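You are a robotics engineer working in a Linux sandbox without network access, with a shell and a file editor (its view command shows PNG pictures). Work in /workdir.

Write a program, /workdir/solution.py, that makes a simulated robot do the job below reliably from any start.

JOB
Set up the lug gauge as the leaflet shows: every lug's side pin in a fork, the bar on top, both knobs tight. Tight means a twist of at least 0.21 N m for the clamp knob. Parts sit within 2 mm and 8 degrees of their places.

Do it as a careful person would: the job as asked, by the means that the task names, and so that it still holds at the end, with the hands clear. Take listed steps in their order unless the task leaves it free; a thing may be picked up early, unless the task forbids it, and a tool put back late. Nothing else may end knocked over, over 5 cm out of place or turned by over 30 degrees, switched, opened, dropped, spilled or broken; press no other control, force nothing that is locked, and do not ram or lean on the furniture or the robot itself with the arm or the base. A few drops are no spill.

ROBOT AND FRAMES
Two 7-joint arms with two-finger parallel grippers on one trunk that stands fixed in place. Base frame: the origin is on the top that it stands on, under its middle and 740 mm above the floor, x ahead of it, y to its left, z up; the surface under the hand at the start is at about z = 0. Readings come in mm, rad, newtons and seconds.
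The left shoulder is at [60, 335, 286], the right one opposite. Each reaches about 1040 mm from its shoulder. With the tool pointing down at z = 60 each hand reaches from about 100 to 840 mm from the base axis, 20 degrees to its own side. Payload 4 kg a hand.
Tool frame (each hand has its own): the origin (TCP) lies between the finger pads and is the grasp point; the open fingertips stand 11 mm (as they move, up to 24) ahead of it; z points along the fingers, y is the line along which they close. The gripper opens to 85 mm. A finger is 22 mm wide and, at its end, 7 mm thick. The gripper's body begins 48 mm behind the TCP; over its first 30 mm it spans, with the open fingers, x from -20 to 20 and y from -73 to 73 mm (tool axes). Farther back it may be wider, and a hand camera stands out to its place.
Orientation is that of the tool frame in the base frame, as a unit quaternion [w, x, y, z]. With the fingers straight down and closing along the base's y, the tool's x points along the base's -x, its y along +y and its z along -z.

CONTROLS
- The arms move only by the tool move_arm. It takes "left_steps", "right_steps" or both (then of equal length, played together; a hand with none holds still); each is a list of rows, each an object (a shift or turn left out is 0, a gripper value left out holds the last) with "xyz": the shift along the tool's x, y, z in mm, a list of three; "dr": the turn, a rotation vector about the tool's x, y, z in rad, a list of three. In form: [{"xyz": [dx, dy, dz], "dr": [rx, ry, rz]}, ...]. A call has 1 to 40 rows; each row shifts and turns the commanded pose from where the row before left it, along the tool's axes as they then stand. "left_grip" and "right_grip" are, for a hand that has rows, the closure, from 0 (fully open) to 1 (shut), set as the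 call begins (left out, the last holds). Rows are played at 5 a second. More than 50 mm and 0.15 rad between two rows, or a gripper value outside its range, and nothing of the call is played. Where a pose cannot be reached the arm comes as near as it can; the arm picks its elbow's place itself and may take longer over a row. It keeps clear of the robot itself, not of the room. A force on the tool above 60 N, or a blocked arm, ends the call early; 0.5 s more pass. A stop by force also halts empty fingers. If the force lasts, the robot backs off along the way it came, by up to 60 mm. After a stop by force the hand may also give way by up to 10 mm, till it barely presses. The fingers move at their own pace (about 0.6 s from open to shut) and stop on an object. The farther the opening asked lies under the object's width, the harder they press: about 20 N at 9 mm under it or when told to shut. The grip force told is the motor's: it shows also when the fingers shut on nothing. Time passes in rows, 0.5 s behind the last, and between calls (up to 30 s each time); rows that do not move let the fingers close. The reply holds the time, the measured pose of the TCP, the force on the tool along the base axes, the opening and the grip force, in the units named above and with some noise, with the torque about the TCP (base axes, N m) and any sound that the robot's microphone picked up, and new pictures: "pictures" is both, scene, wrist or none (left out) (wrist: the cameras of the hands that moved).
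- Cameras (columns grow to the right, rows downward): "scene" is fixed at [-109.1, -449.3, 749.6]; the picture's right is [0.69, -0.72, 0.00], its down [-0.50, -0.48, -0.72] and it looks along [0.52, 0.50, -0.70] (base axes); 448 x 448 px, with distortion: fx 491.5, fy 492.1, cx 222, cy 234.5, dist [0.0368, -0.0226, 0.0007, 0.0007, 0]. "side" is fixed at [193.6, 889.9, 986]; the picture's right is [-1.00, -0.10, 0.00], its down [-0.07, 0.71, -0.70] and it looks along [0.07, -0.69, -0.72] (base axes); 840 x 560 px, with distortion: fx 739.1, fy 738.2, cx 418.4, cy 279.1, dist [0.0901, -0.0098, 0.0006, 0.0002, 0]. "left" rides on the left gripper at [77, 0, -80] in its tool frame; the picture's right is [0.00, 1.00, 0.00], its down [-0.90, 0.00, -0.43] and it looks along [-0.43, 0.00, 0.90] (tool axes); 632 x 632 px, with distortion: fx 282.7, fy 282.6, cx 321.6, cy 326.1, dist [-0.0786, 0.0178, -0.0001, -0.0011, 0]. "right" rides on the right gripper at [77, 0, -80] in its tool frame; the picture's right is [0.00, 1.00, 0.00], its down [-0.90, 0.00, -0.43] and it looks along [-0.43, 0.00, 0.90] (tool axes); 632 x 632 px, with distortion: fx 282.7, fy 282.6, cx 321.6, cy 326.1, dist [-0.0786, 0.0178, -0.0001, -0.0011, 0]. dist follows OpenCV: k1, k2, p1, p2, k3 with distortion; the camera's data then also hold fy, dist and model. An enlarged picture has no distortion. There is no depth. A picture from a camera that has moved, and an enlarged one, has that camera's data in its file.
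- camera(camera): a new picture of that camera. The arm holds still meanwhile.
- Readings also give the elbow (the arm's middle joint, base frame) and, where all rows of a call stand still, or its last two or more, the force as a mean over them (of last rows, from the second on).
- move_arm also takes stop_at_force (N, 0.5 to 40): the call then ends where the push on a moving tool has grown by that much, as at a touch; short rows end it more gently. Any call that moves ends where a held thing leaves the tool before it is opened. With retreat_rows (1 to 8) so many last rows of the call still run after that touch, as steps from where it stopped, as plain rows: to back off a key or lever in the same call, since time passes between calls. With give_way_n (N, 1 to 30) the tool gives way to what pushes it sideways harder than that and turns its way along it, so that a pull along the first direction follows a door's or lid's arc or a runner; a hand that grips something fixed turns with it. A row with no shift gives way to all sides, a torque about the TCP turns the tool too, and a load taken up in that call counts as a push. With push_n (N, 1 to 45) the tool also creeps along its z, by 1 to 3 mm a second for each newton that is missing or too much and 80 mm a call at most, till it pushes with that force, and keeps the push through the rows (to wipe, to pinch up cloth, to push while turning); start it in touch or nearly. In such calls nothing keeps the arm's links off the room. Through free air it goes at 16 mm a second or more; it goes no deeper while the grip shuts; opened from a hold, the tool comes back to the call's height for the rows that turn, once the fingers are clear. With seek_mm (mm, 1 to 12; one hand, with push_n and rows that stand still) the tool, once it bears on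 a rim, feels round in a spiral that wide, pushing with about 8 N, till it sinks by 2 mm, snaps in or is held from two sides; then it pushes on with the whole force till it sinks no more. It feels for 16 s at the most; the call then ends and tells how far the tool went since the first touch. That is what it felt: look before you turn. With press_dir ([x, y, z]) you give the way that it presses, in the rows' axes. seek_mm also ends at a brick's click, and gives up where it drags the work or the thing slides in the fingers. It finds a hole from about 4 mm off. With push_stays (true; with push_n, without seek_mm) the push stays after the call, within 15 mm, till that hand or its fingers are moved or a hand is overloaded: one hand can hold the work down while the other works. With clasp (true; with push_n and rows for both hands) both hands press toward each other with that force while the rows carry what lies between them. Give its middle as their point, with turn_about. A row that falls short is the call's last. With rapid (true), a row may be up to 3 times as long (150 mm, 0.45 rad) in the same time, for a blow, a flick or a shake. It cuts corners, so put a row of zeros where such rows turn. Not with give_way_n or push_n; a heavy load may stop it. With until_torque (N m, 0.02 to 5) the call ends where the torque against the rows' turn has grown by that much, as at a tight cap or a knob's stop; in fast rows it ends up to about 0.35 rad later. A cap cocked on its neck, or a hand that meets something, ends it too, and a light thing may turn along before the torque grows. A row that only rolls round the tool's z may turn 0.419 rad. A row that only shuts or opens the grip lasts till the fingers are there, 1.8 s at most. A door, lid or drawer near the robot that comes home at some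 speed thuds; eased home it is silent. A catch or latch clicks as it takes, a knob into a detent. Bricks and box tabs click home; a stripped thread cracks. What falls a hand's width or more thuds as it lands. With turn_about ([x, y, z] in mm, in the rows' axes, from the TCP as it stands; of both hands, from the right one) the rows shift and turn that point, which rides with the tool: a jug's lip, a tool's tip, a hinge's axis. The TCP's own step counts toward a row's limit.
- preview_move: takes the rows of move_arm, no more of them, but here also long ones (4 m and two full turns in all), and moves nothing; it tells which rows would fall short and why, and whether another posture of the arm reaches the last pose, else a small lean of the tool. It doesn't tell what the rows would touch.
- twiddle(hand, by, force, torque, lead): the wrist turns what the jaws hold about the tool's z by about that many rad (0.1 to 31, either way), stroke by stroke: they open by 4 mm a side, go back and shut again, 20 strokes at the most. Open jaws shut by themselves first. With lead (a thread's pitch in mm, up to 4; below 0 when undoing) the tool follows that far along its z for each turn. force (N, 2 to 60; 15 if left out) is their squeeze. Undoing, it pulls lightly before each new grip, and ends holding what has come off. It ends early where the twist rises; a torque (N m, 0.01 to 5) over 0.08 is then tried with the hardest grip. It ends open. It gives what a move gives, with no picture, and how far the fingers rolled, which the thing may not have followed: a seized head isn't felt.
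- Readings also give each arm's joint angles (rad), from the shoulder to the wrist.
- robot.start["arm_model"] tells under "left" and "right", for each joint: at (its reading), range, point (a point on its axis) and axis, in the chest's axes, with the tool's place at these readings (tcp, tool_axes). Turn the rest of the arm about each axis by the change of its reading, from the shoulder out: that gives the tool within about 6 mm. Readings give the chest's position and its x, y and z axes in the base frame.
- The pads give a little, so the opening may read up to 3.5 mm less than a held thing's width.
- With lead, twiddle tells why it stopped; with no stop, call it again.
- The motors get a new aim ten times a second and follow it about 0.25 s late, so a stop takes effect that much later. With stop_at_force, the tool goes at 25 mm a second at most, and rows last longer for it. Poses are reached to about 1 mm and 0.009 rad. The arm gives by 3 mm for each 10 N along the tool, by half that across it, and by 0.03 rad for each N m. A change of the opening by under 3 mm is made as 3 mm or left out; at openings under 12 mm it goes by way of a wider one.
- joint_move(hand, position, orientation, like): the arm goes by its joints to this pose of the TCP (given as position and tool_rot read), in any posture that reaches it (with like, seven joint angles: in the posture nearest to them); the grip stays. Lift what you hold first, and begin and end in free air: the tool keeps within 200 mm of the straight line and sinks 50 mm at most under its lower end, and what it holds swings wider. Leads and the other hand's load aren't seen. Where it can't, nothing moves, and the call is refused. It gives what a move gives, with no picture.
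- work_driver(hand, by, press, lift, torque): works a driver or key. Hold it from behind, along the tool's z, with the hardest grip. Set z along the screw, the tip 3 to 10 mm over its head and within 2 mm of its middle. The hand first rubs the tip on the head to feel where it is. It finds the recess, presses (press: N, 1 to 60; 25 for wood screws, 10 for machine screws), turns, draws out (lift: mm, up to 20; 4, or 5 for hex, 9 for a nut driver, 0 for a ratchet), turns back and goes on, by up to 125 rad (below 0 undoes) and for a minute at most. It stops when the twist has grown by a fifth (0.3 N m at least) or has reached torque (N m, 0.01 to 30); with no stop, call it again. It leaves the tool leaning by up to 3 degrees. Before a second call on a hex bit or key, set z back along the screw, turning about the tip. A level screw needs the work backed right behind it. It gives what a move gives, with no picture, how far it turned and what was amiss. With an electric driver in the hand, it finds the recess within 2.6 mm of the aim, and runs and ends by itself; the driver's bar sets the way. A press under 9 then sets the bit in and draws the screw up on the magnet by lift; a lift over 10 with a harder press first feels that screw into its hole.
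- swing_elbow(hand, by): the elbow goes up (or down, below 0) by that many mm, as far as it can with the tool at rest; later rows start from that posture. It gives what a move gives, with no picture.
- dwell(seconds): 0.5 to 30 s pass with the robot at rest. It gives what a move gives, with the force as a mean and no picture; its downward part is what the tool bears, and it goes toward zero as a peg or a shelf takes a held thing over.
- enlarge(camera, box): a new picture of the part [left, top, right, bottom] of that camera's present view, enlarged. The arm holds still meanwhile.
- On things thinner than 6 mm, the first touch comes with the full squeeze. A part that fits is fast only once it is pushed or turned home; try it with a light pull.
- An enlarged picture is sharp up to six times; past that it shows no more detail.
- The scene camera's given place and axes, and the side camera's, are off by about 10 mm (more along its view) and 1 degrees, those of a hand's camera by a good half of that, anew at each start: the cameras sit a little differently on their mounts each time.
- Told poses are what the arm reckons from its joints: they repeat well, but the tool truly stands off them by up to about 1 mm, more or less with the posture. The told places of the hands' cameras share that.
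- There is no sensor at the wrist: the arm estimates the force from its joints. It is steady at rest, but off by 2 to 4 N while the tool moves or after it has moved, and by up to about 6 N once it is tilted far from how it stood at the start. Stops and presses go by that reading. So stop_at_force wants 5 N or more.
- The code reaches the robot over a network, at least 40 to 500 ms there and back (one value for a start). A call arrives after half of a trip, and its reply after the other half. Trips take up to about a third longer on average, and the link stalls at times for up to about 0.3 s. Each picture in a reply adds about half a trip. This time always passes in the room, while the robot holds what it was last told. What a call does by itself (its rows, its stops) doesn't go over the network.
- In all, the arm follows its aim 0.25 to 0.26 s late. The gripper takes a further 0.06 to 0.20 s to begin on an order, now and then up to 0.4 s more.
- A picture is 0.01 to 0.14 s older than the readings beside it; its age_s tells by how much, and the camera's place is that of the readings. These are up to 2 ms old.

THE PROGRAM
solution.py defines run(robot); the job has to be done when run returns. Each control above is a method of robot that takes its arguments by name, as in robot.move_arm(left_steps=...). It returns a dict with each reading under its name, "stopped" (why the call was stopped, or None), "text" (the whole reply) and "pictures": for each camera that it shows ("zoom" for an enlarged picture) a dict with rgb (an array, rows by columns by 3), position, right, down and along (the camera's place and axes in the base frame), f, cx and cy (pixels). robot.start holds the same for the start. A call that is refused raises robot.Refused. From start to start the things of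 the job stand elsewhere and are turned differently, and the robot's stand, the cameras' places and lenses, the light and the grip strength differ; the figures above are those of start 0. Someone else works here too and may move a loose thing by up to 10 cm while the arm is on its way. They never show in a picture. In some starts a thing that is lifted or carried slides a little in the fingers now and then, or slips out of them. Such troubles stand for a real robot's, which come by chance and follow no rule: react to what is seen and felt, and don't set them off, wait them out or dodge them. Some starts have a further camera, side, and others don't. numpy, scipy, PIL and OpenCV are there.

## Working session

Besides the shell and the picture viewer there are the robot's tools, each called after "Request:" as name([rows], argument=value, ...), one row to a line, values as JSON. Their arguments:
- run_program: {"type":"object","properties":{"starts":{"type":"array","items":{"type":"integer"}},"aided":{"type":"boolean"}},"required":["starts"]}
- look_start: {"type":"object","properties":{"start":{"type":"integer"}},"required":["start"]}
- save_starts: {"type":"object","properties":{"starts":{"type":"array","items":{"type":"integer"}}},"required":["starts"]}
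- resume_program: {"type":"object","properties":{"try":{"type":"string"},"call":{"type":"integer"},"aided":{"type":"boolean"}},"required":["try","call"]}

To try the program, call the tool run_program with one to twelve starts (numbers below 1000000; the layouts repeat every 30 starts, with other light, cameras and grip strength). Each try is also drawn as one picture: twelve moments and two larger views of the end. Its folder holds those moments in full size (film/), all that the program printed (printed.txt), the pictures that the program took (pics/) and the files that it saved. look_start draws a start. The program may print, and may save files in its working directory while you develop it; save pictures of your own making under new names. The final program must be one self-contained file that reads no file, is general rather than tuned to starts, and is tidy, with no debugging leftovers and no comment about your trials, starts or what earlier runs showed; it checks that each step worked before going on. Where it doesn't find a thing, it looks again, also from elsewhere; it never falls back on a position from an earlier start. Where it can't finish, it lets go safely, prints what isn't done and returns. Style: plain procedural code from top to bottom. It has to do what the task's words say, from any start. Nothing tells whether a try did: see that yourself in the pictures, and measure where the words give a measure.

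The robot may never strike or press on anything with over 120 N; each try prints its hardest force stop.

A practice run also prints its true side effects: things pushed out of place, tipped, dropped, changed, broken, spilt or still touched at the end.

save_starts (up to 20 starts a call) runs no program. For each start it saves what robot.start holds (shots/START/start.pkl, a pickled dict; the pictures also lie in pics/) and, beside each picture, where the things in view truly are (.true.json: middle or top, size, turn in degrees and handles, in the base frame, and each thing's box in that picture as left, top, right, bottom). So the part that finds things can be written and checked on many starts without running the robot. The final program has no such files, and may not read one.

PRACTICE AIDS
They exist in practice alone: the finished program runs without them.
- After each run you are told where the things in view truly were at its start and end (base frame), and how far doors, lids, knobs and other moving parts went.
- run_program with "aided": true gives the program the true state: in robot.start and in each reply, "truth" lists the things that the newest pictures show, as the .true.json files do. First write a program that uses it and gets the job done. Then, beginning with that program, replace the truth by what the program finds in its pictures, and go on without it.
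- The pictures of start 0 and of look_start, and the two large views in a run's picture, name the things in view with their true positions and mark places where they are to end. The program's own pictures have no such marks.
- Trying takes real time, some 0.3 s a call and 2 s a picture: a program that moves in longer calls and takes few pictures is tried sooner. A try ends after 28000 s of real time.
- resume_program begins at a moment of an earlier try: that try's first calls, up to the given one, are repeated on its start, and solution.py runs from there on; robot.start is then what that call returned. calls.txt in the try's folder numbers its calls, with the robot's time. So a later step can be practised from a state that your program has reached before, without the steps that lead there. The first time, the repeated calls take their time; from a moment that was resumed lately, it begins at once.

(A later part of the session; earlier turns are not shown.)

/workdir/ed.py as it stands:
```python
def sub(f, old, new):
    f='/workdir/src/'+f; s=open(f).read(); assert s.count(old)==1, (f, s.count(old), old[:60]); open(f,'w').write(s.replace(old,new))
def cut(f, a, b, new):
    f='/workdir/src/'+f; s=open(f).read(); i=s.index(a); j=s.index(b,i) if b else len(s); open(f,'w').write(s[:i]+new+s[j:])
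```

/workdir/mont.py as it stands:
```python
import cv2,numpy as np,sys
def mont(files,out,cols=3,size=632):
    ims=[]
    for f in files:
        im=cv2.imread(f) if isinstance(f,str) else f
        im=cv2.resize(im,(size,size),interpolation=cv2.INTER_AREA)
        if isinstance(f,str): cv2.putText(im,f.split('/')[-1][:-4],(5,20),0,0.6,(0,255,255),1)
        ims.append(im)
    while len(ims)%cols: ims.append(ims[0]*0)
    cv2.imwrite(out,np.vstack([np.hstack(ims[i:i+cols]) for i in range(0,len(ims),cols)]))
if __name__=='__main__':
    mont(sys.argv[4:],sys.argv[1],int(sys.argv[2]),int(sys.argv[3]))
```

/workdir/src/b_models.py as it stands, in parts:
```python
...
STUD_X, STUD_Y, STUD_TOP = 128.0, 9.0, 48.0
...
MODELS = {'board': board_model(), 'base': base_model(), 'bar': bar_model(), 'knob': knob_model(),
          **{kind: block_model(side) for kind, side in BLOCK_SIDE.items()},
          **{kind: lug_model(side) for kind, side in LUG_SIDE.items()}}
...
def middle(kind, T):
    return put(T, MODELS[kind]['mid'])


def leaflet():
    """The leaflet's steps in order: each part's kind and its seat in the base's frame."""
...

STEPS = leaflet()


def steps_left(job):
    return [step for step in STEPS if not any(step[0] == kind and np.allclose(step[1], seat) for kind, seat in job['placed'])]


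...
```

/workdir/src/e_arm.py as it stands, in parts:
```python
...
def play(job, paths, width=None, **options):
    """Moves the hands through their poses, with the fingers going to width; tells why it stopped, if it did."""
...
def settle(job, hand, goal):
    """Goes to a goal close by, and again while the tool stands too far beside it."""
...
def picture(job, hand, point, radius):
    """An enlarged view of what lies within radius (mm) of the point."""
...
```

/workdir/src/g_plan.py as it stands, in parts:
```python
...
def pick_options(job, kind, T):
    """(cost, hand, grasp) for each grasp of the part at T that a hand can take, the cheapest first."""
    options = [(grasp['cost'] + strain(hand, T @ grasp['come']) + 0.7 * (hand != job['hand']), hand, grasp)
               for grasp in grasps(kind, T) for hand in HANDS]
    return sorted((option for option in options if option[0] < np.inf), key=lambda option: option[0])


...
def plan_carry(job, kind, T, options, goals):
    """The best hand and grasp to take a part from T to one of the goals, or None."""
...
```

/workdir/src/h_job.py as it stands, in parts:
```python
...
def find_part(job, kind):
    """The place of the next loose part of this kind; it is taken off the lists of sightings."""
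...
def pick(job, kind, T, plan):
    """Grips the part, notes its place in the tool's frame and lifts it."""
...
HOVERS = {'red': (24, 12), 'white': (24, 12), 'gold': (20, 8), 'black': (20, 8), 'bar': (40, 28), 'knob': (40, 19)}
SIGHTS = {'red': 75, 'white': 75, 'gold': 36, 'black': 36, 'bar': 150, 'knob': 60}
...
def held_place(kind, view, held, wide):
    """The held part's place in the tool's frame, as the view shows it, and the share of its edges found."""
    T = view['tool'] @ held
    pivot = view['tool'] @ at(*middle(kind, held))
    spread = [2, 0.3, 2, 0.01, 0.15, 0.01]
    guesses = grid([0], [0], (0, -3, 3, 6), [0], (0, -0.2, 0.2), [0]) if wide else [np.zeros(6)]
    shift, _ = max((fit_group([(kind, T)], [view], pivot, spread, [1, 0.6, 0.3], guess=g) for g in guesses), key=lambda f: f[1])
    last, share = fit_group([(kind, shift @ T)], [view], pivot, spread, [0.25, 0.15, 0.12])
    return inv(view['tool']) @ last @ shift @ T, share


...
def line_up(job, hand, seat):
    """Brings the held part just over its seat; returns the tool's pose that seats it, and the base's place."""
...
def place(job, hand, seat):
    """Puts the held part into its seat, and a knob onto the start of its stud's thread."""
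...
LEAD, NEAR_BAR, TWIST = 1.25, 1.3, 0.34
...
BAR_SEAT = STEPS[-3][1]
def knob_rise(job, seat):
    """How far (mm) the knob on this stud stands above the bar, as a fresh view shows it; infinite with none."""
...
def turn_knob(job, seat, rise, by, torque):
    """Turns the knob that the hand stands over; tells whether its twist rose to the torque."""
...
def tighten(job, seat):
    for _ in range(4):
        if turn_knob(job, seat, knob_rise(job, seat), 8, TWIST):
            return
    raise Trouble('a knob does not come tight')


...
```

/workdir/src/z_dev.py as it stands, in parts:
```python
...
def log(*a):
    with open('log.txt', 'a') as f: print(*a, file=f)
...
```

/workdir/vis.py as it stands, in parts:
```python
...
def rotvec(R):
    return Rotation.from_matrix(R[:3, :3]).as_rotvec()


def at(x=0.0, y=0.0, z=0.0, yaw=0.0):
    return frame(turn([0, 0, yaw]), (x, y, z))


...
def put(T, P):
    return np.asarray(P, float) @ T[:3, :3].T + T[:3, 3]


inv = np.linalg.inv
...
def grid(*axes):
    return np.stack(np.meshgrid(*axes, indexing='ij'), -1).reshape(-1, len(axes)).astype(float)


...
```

```bash
cd /workdir && cat src/h_job.py | sed -n '/^def is_seated/,/^def run(/p'; grep "^grip" runs/026_start58/log.txt | tail -3
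```

```text
def is_seated(job, kind, seat, hand, base):
    """Whether a fresh view shows the part in its seat."""
    view = picture(job, hand, middle(kind, base @ seat), SIGHTS[kind])
    base, _ = base_place(job, kind, seat, view, base, [(MODELS[kind], base @ seat, 1.0)])
    T, share = fit_pose(kind, [view], base @ seat, [1, 1, 0.5, 0.05, 0.05, 0.05], [0.8, 0.5, 0.3, 0.2, 0.15])
    off = inv(base @ seat) @ T
    log('seated', off[:3, 3], np.degrees(rotvec(off)), round(share, 2))  # DBG
    dbg('seated', [view], [(kind, T)])  # DBG
    corners, limit = MODELS[kind]['corners'], 2.6 if kind in BLOCK_SIDE else 1.6
    return share > 0.42 and norm(off[:3, 3]) < limit and norm(put(off, corners) - corners, axis=1).max() < limit + 0.9


def is_set(job, kind, seat):
    """Whether a look from above shows the part in its seat, or a knob on its stud."""
    if kind == 'knob':
        return knob_rise(job, seat) < THREAD_START + 2
    return is_seated(job, kind, seat, look_down(job, (job['base'] @ seat)[:3, 3], 90), job['base'])


def insert(job, hand, goal, slack):
    """Presses the held part down to the goal, feeling for the way in where it catches; tells whether it got there."""
    for push in (press_on, press_on, feel_in, feel_in, feel_in):
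        lack = push(job, hand, goal, 10)
        log('lack', round(lack, 2))  # DBG
        if lack < slack:
            return True
    return False


def place(job, hand, seat):
    """Puts the held part into its seat, and a knob onto the start of its stud's thread."""
    kind = job['held']['kind']
    rise, slack = THREAD_START * (kind == 'knob'), 3.3 if kind in LUG_SIDE else 1.8
    for _ in range(3):
        goal, base = line_up(job, hand, seat)
        job['last'] = kind, at(z=5) @ base @ seat
        settle(job, hand, at(z=HOVERS[kind][1] - 1.5) @ goal)
        if insert(job, hand, at(z=rise) @ goal, slack):
            release(job, hand)
            if is_set(job, kind, seat) if kind == 'knob' else is_seated(job, kind, seat, hand, base):
                return
            break
    raise Trouble(f'the {kind} part did not go into its seat')


def tick_off(job, kind, seat):
    job['placed'].append((kind, seat))
    job['last'], job['wary'] = None, 0


def take_back(job, kind, seat):
    """Counts a part that has left its seat as loose again."""
    job['placed'] = [step for step in job['placed'] if not np.allclose(step[1], seat)]
    job['last'] = kind, job['base'] @ seat
    raise Trouble(f'a {kind} part has left its seat')


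def set_part(job, kind, seat):
    """Brings a loose part to its seat, setting it down on the way where one grip does not do."""
    for _ in range(4):
        T = find_part(job, kind)
        options = pick_options(job, kind, T)
        plan = plan_carry(job, kind, T, options, [job['base'] @ seat @ at(yaw=a) for a in SEAT_TURNS.get(kind, (0,))])
        if plan:
            pick(job, kind, T, plan)
            place(job, plan['hand'], inv(job['base']) @ plan['goal'])
            tick_off(job, kind, seat)
            return
        plan = plan_aside(job, kind, T, options)
        if plan:
            pick(job, kind, T, plan)
            set_down(job, plan['hand'], plan['goal'])
            job['loose'][kind].insert(0, plan['goal'])
        elif missing(job, kind) > 1:
            job['loose'][kind].insert(missing(job, kind) - 1, T)
        else:
            job['last'] = kind, T
            break
    raise Trouble(f'no grasp fits the {kind} part')


def look_down(job, point, height):
    """Brings the hand that reaches best over the point, with its camera square to the bar."""
    poses = [(hand, upright(*point[:2], point[2] + height, bearing(job['base'][:, 1]) + a)) for hand in HANDS for a in (0, np.pi)]
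    hand, T = min(poses, key=lambda p: strain(*p) + 0.3 * abs(twist_of(*p)) + 0.7 * (p[0] != job['hand']))
    take_turn(job, hand)
    now = job['aim'][hand]
    if norm((now - T)[:2, 3]) < 12 and now[2, 2] < -0.99:
        move(job, hand, [at(z=T[2, 3] - now[2, 3]) @ now, T], 55)
    else:
        travel(job, hand, T, 55)
    return hand


def review_lugs(job):
    """Looks at every lug again before the bar covers it; one that has left its seat counts as loose."""
    if any(norm((T - job['base'] @ BAR_SEAT)[:2, 3]) < 30 for T in job['loose']['bar'][:1]):
        return
    for kind, side in LUG_SIDE.items():
        hand = look_down(job, put(job['base'], [55 * side, 0, 0]), 100)
        for seat in [seat for k, seat in job['placed'] if k == kind]:
            if not is_seated(job, kind, seat, hand, job['base']):
                take_back(job, kind, seat)


# ---------------------------------------------------------------- the knobs

LEAD, NEAR_BAR, TWIST = 1.25, 1.3, 0.34
KNOB_ROOM = make_body([lathe(0, 0, [(15, 0), (15, 23)])])
BAR_SEAT = STEPS[-3][1]


def knob_rise(job, seat):
    """How far (mm) the knob on this stud stands above the bar, as a fresh view shows it; infinite with none."""
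    place = job['base'] @ seat
    hand = look_down(job, place[:3, 3], 55)
    view = picture(job, hand, middle('knob', place), SIGHTS['knob'])
    fits = [fit_group([('bar', job['base'] @ BAR_SEAT)], [view], at(*place[:3, 3], bearing(job['base'][:, 0])),
                      [2, 2, 0.7, 0.002, 0.002, 0.02], [1, 0.6, 0.4, 0.25, 0.15], [(KNOB_ROOM, place, 0.5)], guess)
            for guess in grid((-2, 0, 2), (-3, -1.5, 0, 1.5, 3), [0], [0], [0], [0])]
    shift, ground = max(fits, key=lambda f: f[1])
    fits = [fit_pose('knob', [view], shift @ place @ at(z=z, yaw=yaw), [0.1, 0.1, 2, 0.005, 0.005, 0.2], [0.8, 0.5, 0.3, 0.2, 0.15])
            for z, yaw in grid((0, 2.5, 5, 7.5), (0, 0.17, 0.35))]
    T, share = max(fits, key=lambda f: f[1])
    log('rise', hand, '+-'[int(seat[0, 3] < 0)], (inv(shift @ place) @ T)[:3, 3], round(share, 2), 'bar', (shift @ place - place)[:3, 3], round(ground, 2), job['now']['time_s'])  # DBG
    dbg('rise', [view], [('knob', T), ('bar', shift @ job['base'] @ BAR_SEAT)])  # DBG
    if share < 0.39 or ground < 0.4:
        return np.inf
    job['base'] = at(*(shift @ place - place)[:2, 3]) @ job['base']
    return (inv(shift @ place) @ T)[2, 3]


def turn_knob(job, seat, rise, by, torque):
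    """Turns the knob that the hand stands over; tells whether its twist rose to the torque."""
    if rise == np.inf:
        take_back(job, 'knob', seat)
    hand = job['hand']
    goal = frame(job['aim'][hand][:3, :3], put(job['base'] @ seat, [0, 0, rise + 6 + tip_z(28.8)]))
    move(job, hand, [at(z=12) @ goal], 40)
    settle(job, hand, goal)
    job['now'] = job['robot'].twiddle(hand=hand, by=by, lead=LEAD, torque=torque)
    job['aim'][hand] = tool_of(job, hand)
    log('twiddle', round(by, 1), torque, (inv(goal) @ job['aim'][hand])[:3, 3], [l for l in job['now']['text'].split('\n') if not l.startswith(('left_', 'right_', 'chest'))])  # DBG
    return 'rose to the torque' in (job['now']['stopped'] or '')


def run_down(job, seats):
    """Screws the knobs down by turns, always the higher one: one that went ahead would rock the bar over its lug."""
    rises = [THREAD_START + 1] * 2
    for _ in range(30):
        k = int(rises[1] >= rises[0])
        rise = knob_rise(job, seats[k])
        by = np.clip((rise - NEAR_BAR) / LEAD * 2 * np.pi, 2.2, 18)
        if turn_knob(job, seats[k], rise, by, 0.15) and rise < 2.5:
            return seats[k], seats[1 - k]
        rises[k] = rise - by / (2 * np.pi) * LEAD
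    raise Trouble('a knob does not run down its stud')


def tighten(job, seat):
    for _ in range(4):
        if turn_knob(job, seat, knob_rise(job, seat), 8, TWIST):
            return
    raise Trouble('a knob does not come tight')


def clamp(job):
    """Runs both knobs down, tightens them in turn and checks that they and the bar sit right."""
    last, first = run_down(job, [seat for _, seat in STEPS[-2:]])
    mark(job, 'down')  # DBG
    for seat in (first, last, first):
        tighten(job, seat)
    if max(abs(knob_rise(job, seat)) for seat in (first, last)) > 1.8:
        raise Trouble('a knob is tight but not down on the bar')
    if not is_set(job, 'bar', BAR_SEAT):
        raise Trouble('the bar does not lie level')


# ---------------------------------------------------------------- the job

def take_stock(job):
    """Surveys the table. The part that was handled last may sit in its seat after all; else it is sought where it was."""
    survey(job)
    if job['last'] and is_set(job, *steps_left(job)[0]):
        tick_off(job, *steps_left(job)[0])
    if job['last']:
        job['loose'][job['last'][0]].insert(0, job['last'][1])
        job['last'] = None


def work(job):
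    """Does the leaflet's steps that are left."""
    while steps_left(job):
        kind, seat = steps_left(job)[0]
        mark(job, 'step')  # DBG
        log('=====', kind, job['now']['time_s'])  # DBG
        if kind == 'bar':
            review_lugs(job)
        set_part(job, kind, seat)
    mark(job, 'clamp')  # DBG
    clamp(job)


def run(robot):
grip 18.1 20.4 [-1.1, 0.7, 1.2]
grip 28.8 21.0 [0.4, 1.4, 0.0]
grip 28.8 20.8 [0.7, 0.2, 3.6]
```

```bash
cd /workdir && ls runs/026_start37/*bar*.jpg | head -12; python mont.py /tmp/m1.png 2 700 runs/026_start37/d061_hover_bar.jpg runs/026_start37/d064_seated_bar.jpg runs/026_start37/d065_close_bar.jpg runs/026_start37/d066_close_bar.jpg; for d in runs/024_* runs/026_*; do echo -n "${d#runs/}: "; awk '/^===== bar/{f=1} /^===== knob/{f=0} f&&/^lack/{printf "%s ",$2} f&&/^  feel/{printf "F:"}' $d/log.txt; echo; done
```

```text
runs/026_start37/d057_close_bar.jpg
runs/026_start37/d058_close_bar.jpg
runs/026_start37/d059_pre_bar.jpg
runs/026_start37/d060_hover_bar.jpg
runs/026_start37/d061_hover_bar.jpg
runs/026_start37/d064_seated_bar.jpg
runs/026_start37/d065_close_bar.jpg
runs/026_start37/d066_close_bar.jpg
runs/026_start37/d067_close_bar.jpg
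runs/026_start37/d068_close_bar.jpg
runs/026_start37/d069_close_bar.jpg
runs/026_start37/d070_close_bar.jpg
024_start33: 1.4 
024_start36: 0.39 
024_start38: 0.38 
024_start39: 0.92 
024_start40: 0.8 
024_start41: 10.27 1.37 
024_start43: 11.14 11.14 F:0.54 
024_start44: 24.62 24.44 F:11.82 
024_start45: 0.65 
024_start46: 0.79 
024_start47: 0.68 
024_start48: 24.31 0.29 
026_start37: 12.17 10.68 F:9.37 F:8.47 F:7.17 
026_start42: 0.47 
026_start49: 10.42 1.23 
026_start52: 0.65 
026_start53: 0.69 
026_start54: -0.13 
026_start55: 0.67 
026_start56: 9.98 0.59 
026_start57: 1.12 
026_start58: 24.66 24.26 F:0.16 
026_start59: 16.25 1.84 F:-1.26 
026_start74: 10.46 9.98 F:-0.63 
```

View /tmp/m1.png

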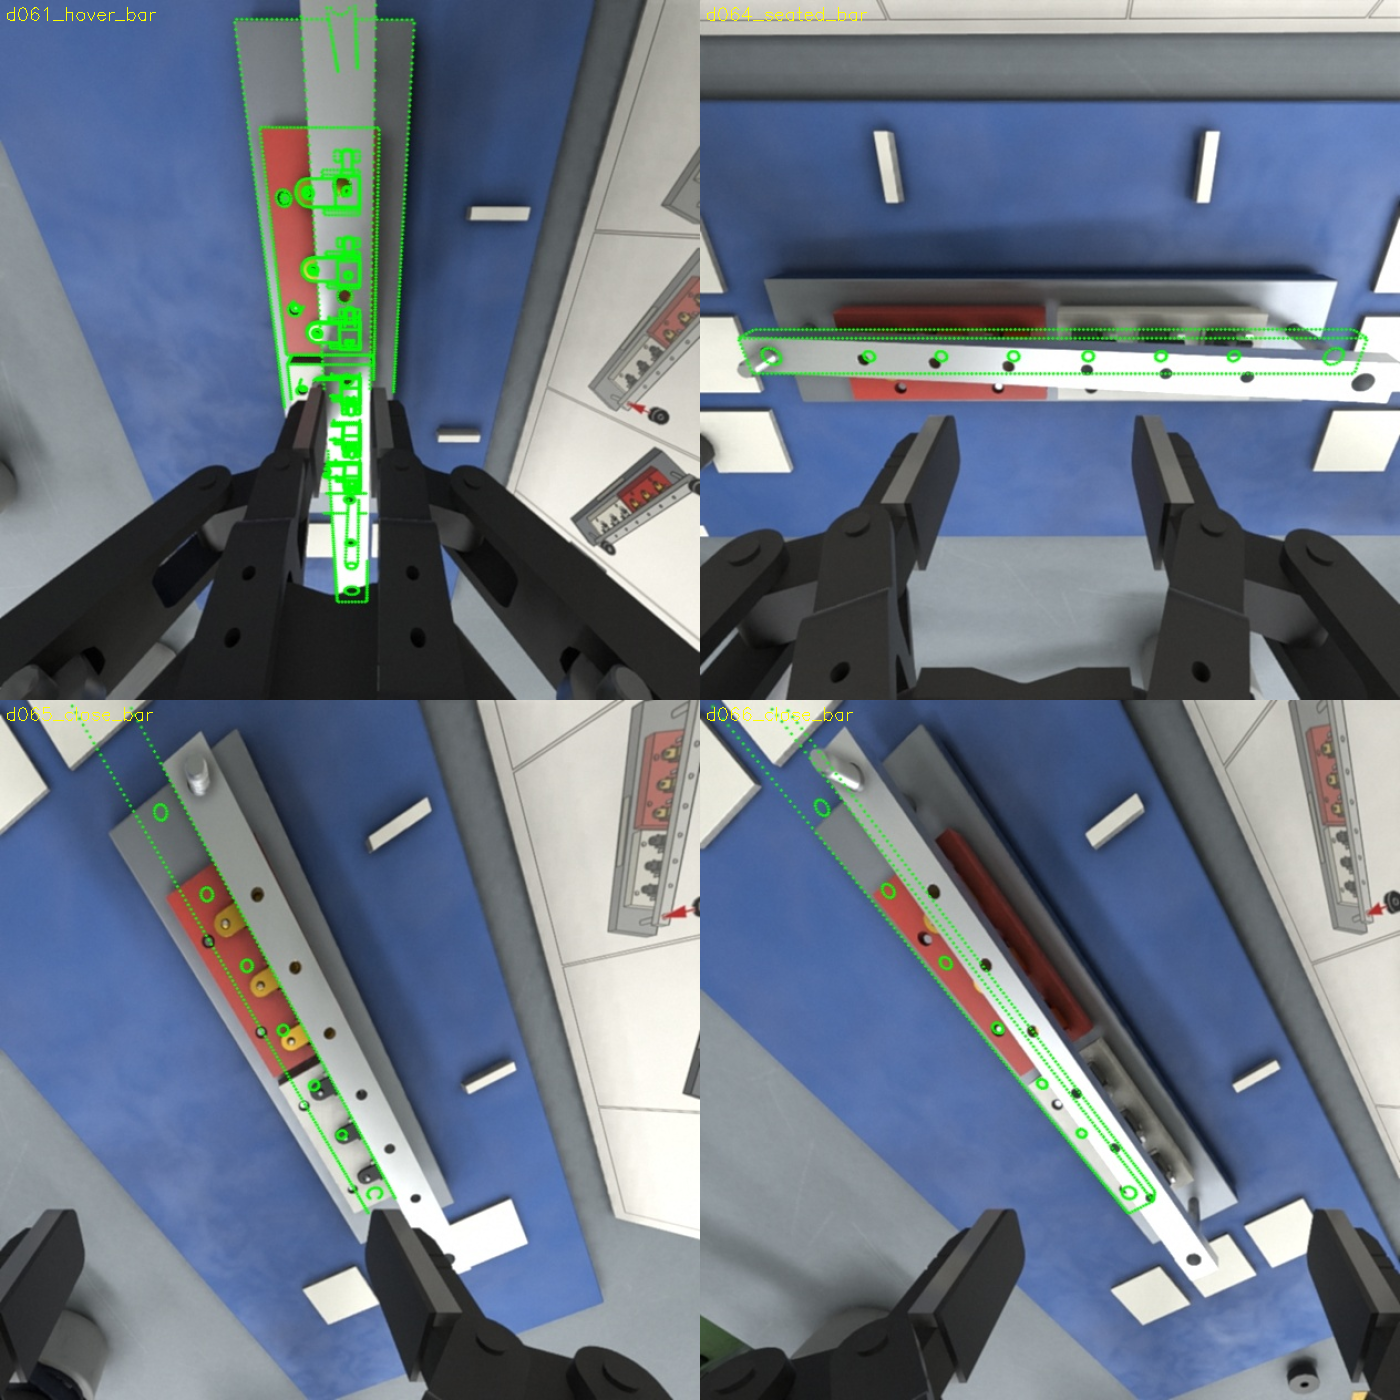

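```bash
cd /workdir && cp -r src src_bak3 && python - <<'E'
from ed import *
sub('h_job.py','''    guesses = grid([0], [0], (0, -3, 3, 6), [0], (0, -0.2, 0.2), [0]) if wide else [np.zeros(6)]
''','''    pitches = np.linspace(-0.2, 0.2, 3 + 2 * int(MODELS[kind]['radius'] / 25))
    guesses = grid([0], [0], (0, -3, 3, 6), [0], pitches, [0]) if wide else [np.zeros(6)]
''')
sub('h_job.py','''def insert(job''','''def catch_studs(job, hand, goal, radius):
    """Circles the held bar down over the studs' tips; tells whether both ends are seen to have gone on.

    Pressed down with one end still on a stud's top, the bar would tip in the fingers and jam.
    """
    held, tips = job['held'], STUD_TOP - BAR_SEAT[2, 3]
    for depth, rows in ((3.5, 72), (6.5, 36)):
        start, k = (job['aim'][hand] - goal)[2, 3], np.arange(1, rows + 1)
        r = radius * np.minimum(1, np.minimum(k, rows - k) / 5) * (0.8 + 0.2 * np.cos(0.3 * k))
        sway = np.c_[r * np.cos(0.8 * k), r * np.sin(0.8 * k), start + (tips - depth - start) * k / rows]
        poses = [at(*s) @ goal @ at(yaw=a) for s, a in zip(sway, 0.004 * r * np.sin(0.47 * k))]
        if play(job, {hand: [job['aim'][hand]] + poses}):
            return False
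        view = picture(job, hand, middle('bar', job['aim'][hand] @ held['T']), SIGHTS['bar'])
        T, share = held_place('bar', view, held['T'], True)
        ends = put(inv(goal @ held['T']) @ view['tool'] @ T, [[-STUD_X, 0, 0], [STUD_X, 0, 0]])[:, 2] - tips
        log('  catch', depth, ends, round(share, 2), job['now'][hand + '_wrist_force'], (rotvec(inv(goal) @ view['tool']) * 1000).round())  # DBG
        if share < 0.3 or ends.min() > -2 or np.ptp(ends) > 8:
            return False
    return ends.max() < -2.5


def insert(job''')
sub('h_job.py','''    for _ in range(3):
        goal, base = line_up(job, hand, seat)''','''    for attempt in range(4):
        goal, base = line_up(job, hand, seat)''')
sub('h_job.py','''        if insert(job, hand, at(z=rise) @ goal, slack):''','''        if kind == 'bar' and not catch_studs(job, hand, goal, 1.8 + 0.6 * attempt):
            continue
        if insert(job, hand, at(z=rise) @ goal, slack):''')
sub('h_job.py',"BAR_SEAT = STEPS[-3][1]\n","")
sub('b_models.py',"STEPS = leaflet()\n","STEPS = leaflet()\nBAR_SEAT = dict(STEPS)['bar']\n")
sub('h_job.py','''def tighten(job, seat):
    for _ in range(4):
        if turn_knob(job, seat, knob_rise(job, seat), 8, TWIST):
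            return
''','''def tighten(job, seat):
    """Twists the knob well past the 0.21 N m asked for; a weak grip slips over its corners and must do with less."""
    for torque in (0.34, 0.34, 0.3, 0.27, 0.24):
        if turn_knob(job, seat, knob_rise(job, seat), 6, torque):
            return
''')
sub('h_job.py',"LEAD, NEAR_BAR, TWIST = 1.25, 1.3, 0.34","LEAD, NEAR_BAR = 1.25, 1.3")
E
cat > x2.py <<'E'
def experiment(job):
    kind, seat = steps_left(job)[0]
    T = find_part(job, kind)
    plan = plan_carry(job, kind, T, pick_options(job, kind, T), [job['base'] @ seat @ at(yaw=a) for a in (0, np.pi)])
    pick(job, kind, T, plan); hand = plan['hand']; seat = inv(job['base']) @ plan['goal']
    for e in [(0,0,0),(1,0,0),(-1,0,0),(0,1,0),(0,-1,0),(0,0,.008),(0,0,-.008),(2,0,0),(-2,0,0),(0,2,0),(0,1,.008),(0,2,.016),(4,0,0)]:
        goal, base = line_up(job, hand, seat); job['base'] = at(*(base - job['base'])[:2, 3]) @ job['base']
        goal = goal @ at(e[0], e[1], 0, e[2])
        settle(job, hand, at(z=HOVERS[kind][1] - 1.5) @ goal)
        log('RESULT', e, catch_studs(job, hand, goal, 1.8))
    place(job, hand, seat)
E
grep "mark" runs/026_start37/log.txt | sed -n 9,10p; grep -B1 "===== bar" runs/026_start58/log.txt; grep -B1 "===== bar" runs/024_start44/log.txt | head -2
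```

```text
mark step 197 d 50
mark step 252 d 64
mark step 194 d 50
===== bar 301.7
mark step 207 d 50
===== bar 348.5
```

```bash
cd /workdir && ls && wc -l src/*.py && cat x2.py
```

```text
build.py
bund.py
cad.py
cal_all.py
col1.py
col2.py
data
dev.py
e1.py
e2.py
e3.py
e4.py
ed.py
ex1.py
ex2.py
ex3.py
ex4.py
f1.pkl
f1.py
f2.py
f3.pkl
f3.py
f4.pkl
f4.py
f5.pkl
f5.py
f6.py
f7.pkl
f7.py
g1.py
h1.py
h2.py
h3.py
lg.sh
lib0.py
mont.py
pics
pl.py
rs.py
runs
shots
sm.py
solution.py
src
src_bak1
src_bak2
src_bak3
start0
t1.py
t10.py
t11.py
t12.py
t13.py
t14.py
t15.py
t16.py
t17.py
t18.py
t2.py
t3.py
t4.py
t5.py
t6.py
t7.py
t8.py
t9.py
tl.py
vis.py
x1.py
x2.py
  113 src/a_geo.py
  110 src/b_models.py
  236 src/c_vis.py
   87 src/d_find.py
  240 src/e_arm.py
  153 src/f_survey.py
  136 src/g_plan.py
  419 src/h_job.py
   51 src/z_dev.py
 1545 total
def experiment(job):
    kind, seat = steps_left(job)[0]
    T = find_part(job, kind)
    plan = plan_carry(job, kind, T, pick_options(job, kind, T), [job['base'] @ seat @ at(yaw=a) for a in (0, np.pi)])
    pick(job, kind, T, plan); hand = plan['hand']; seat = inv(job['base']) @ plan['goal']
    for e in [(0,0,0),(1,0,0),(-1,0,0),(0,1,0),(0,-1,0),(0,0,.008),(0,0,-.008),(2,0,0),(-2,0,0),(0,2,0),(0,1,.008),(0,2,.016),(4,0,0)]:
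        goal, base = line_up(job, hand, seat); job['base'] = at(*(base - job['base'])[:2, 3]) @ job['base']
        goal = goal @ at(e[0], e[1], 0, e[2])
        settle(job, hand, at(z=HOVERS[kind][1] - 1.5) @ goal)
        log('RESULT', e, catch_studs(job, hand, goal, 1.8))
    place(job, hand, seat)
```

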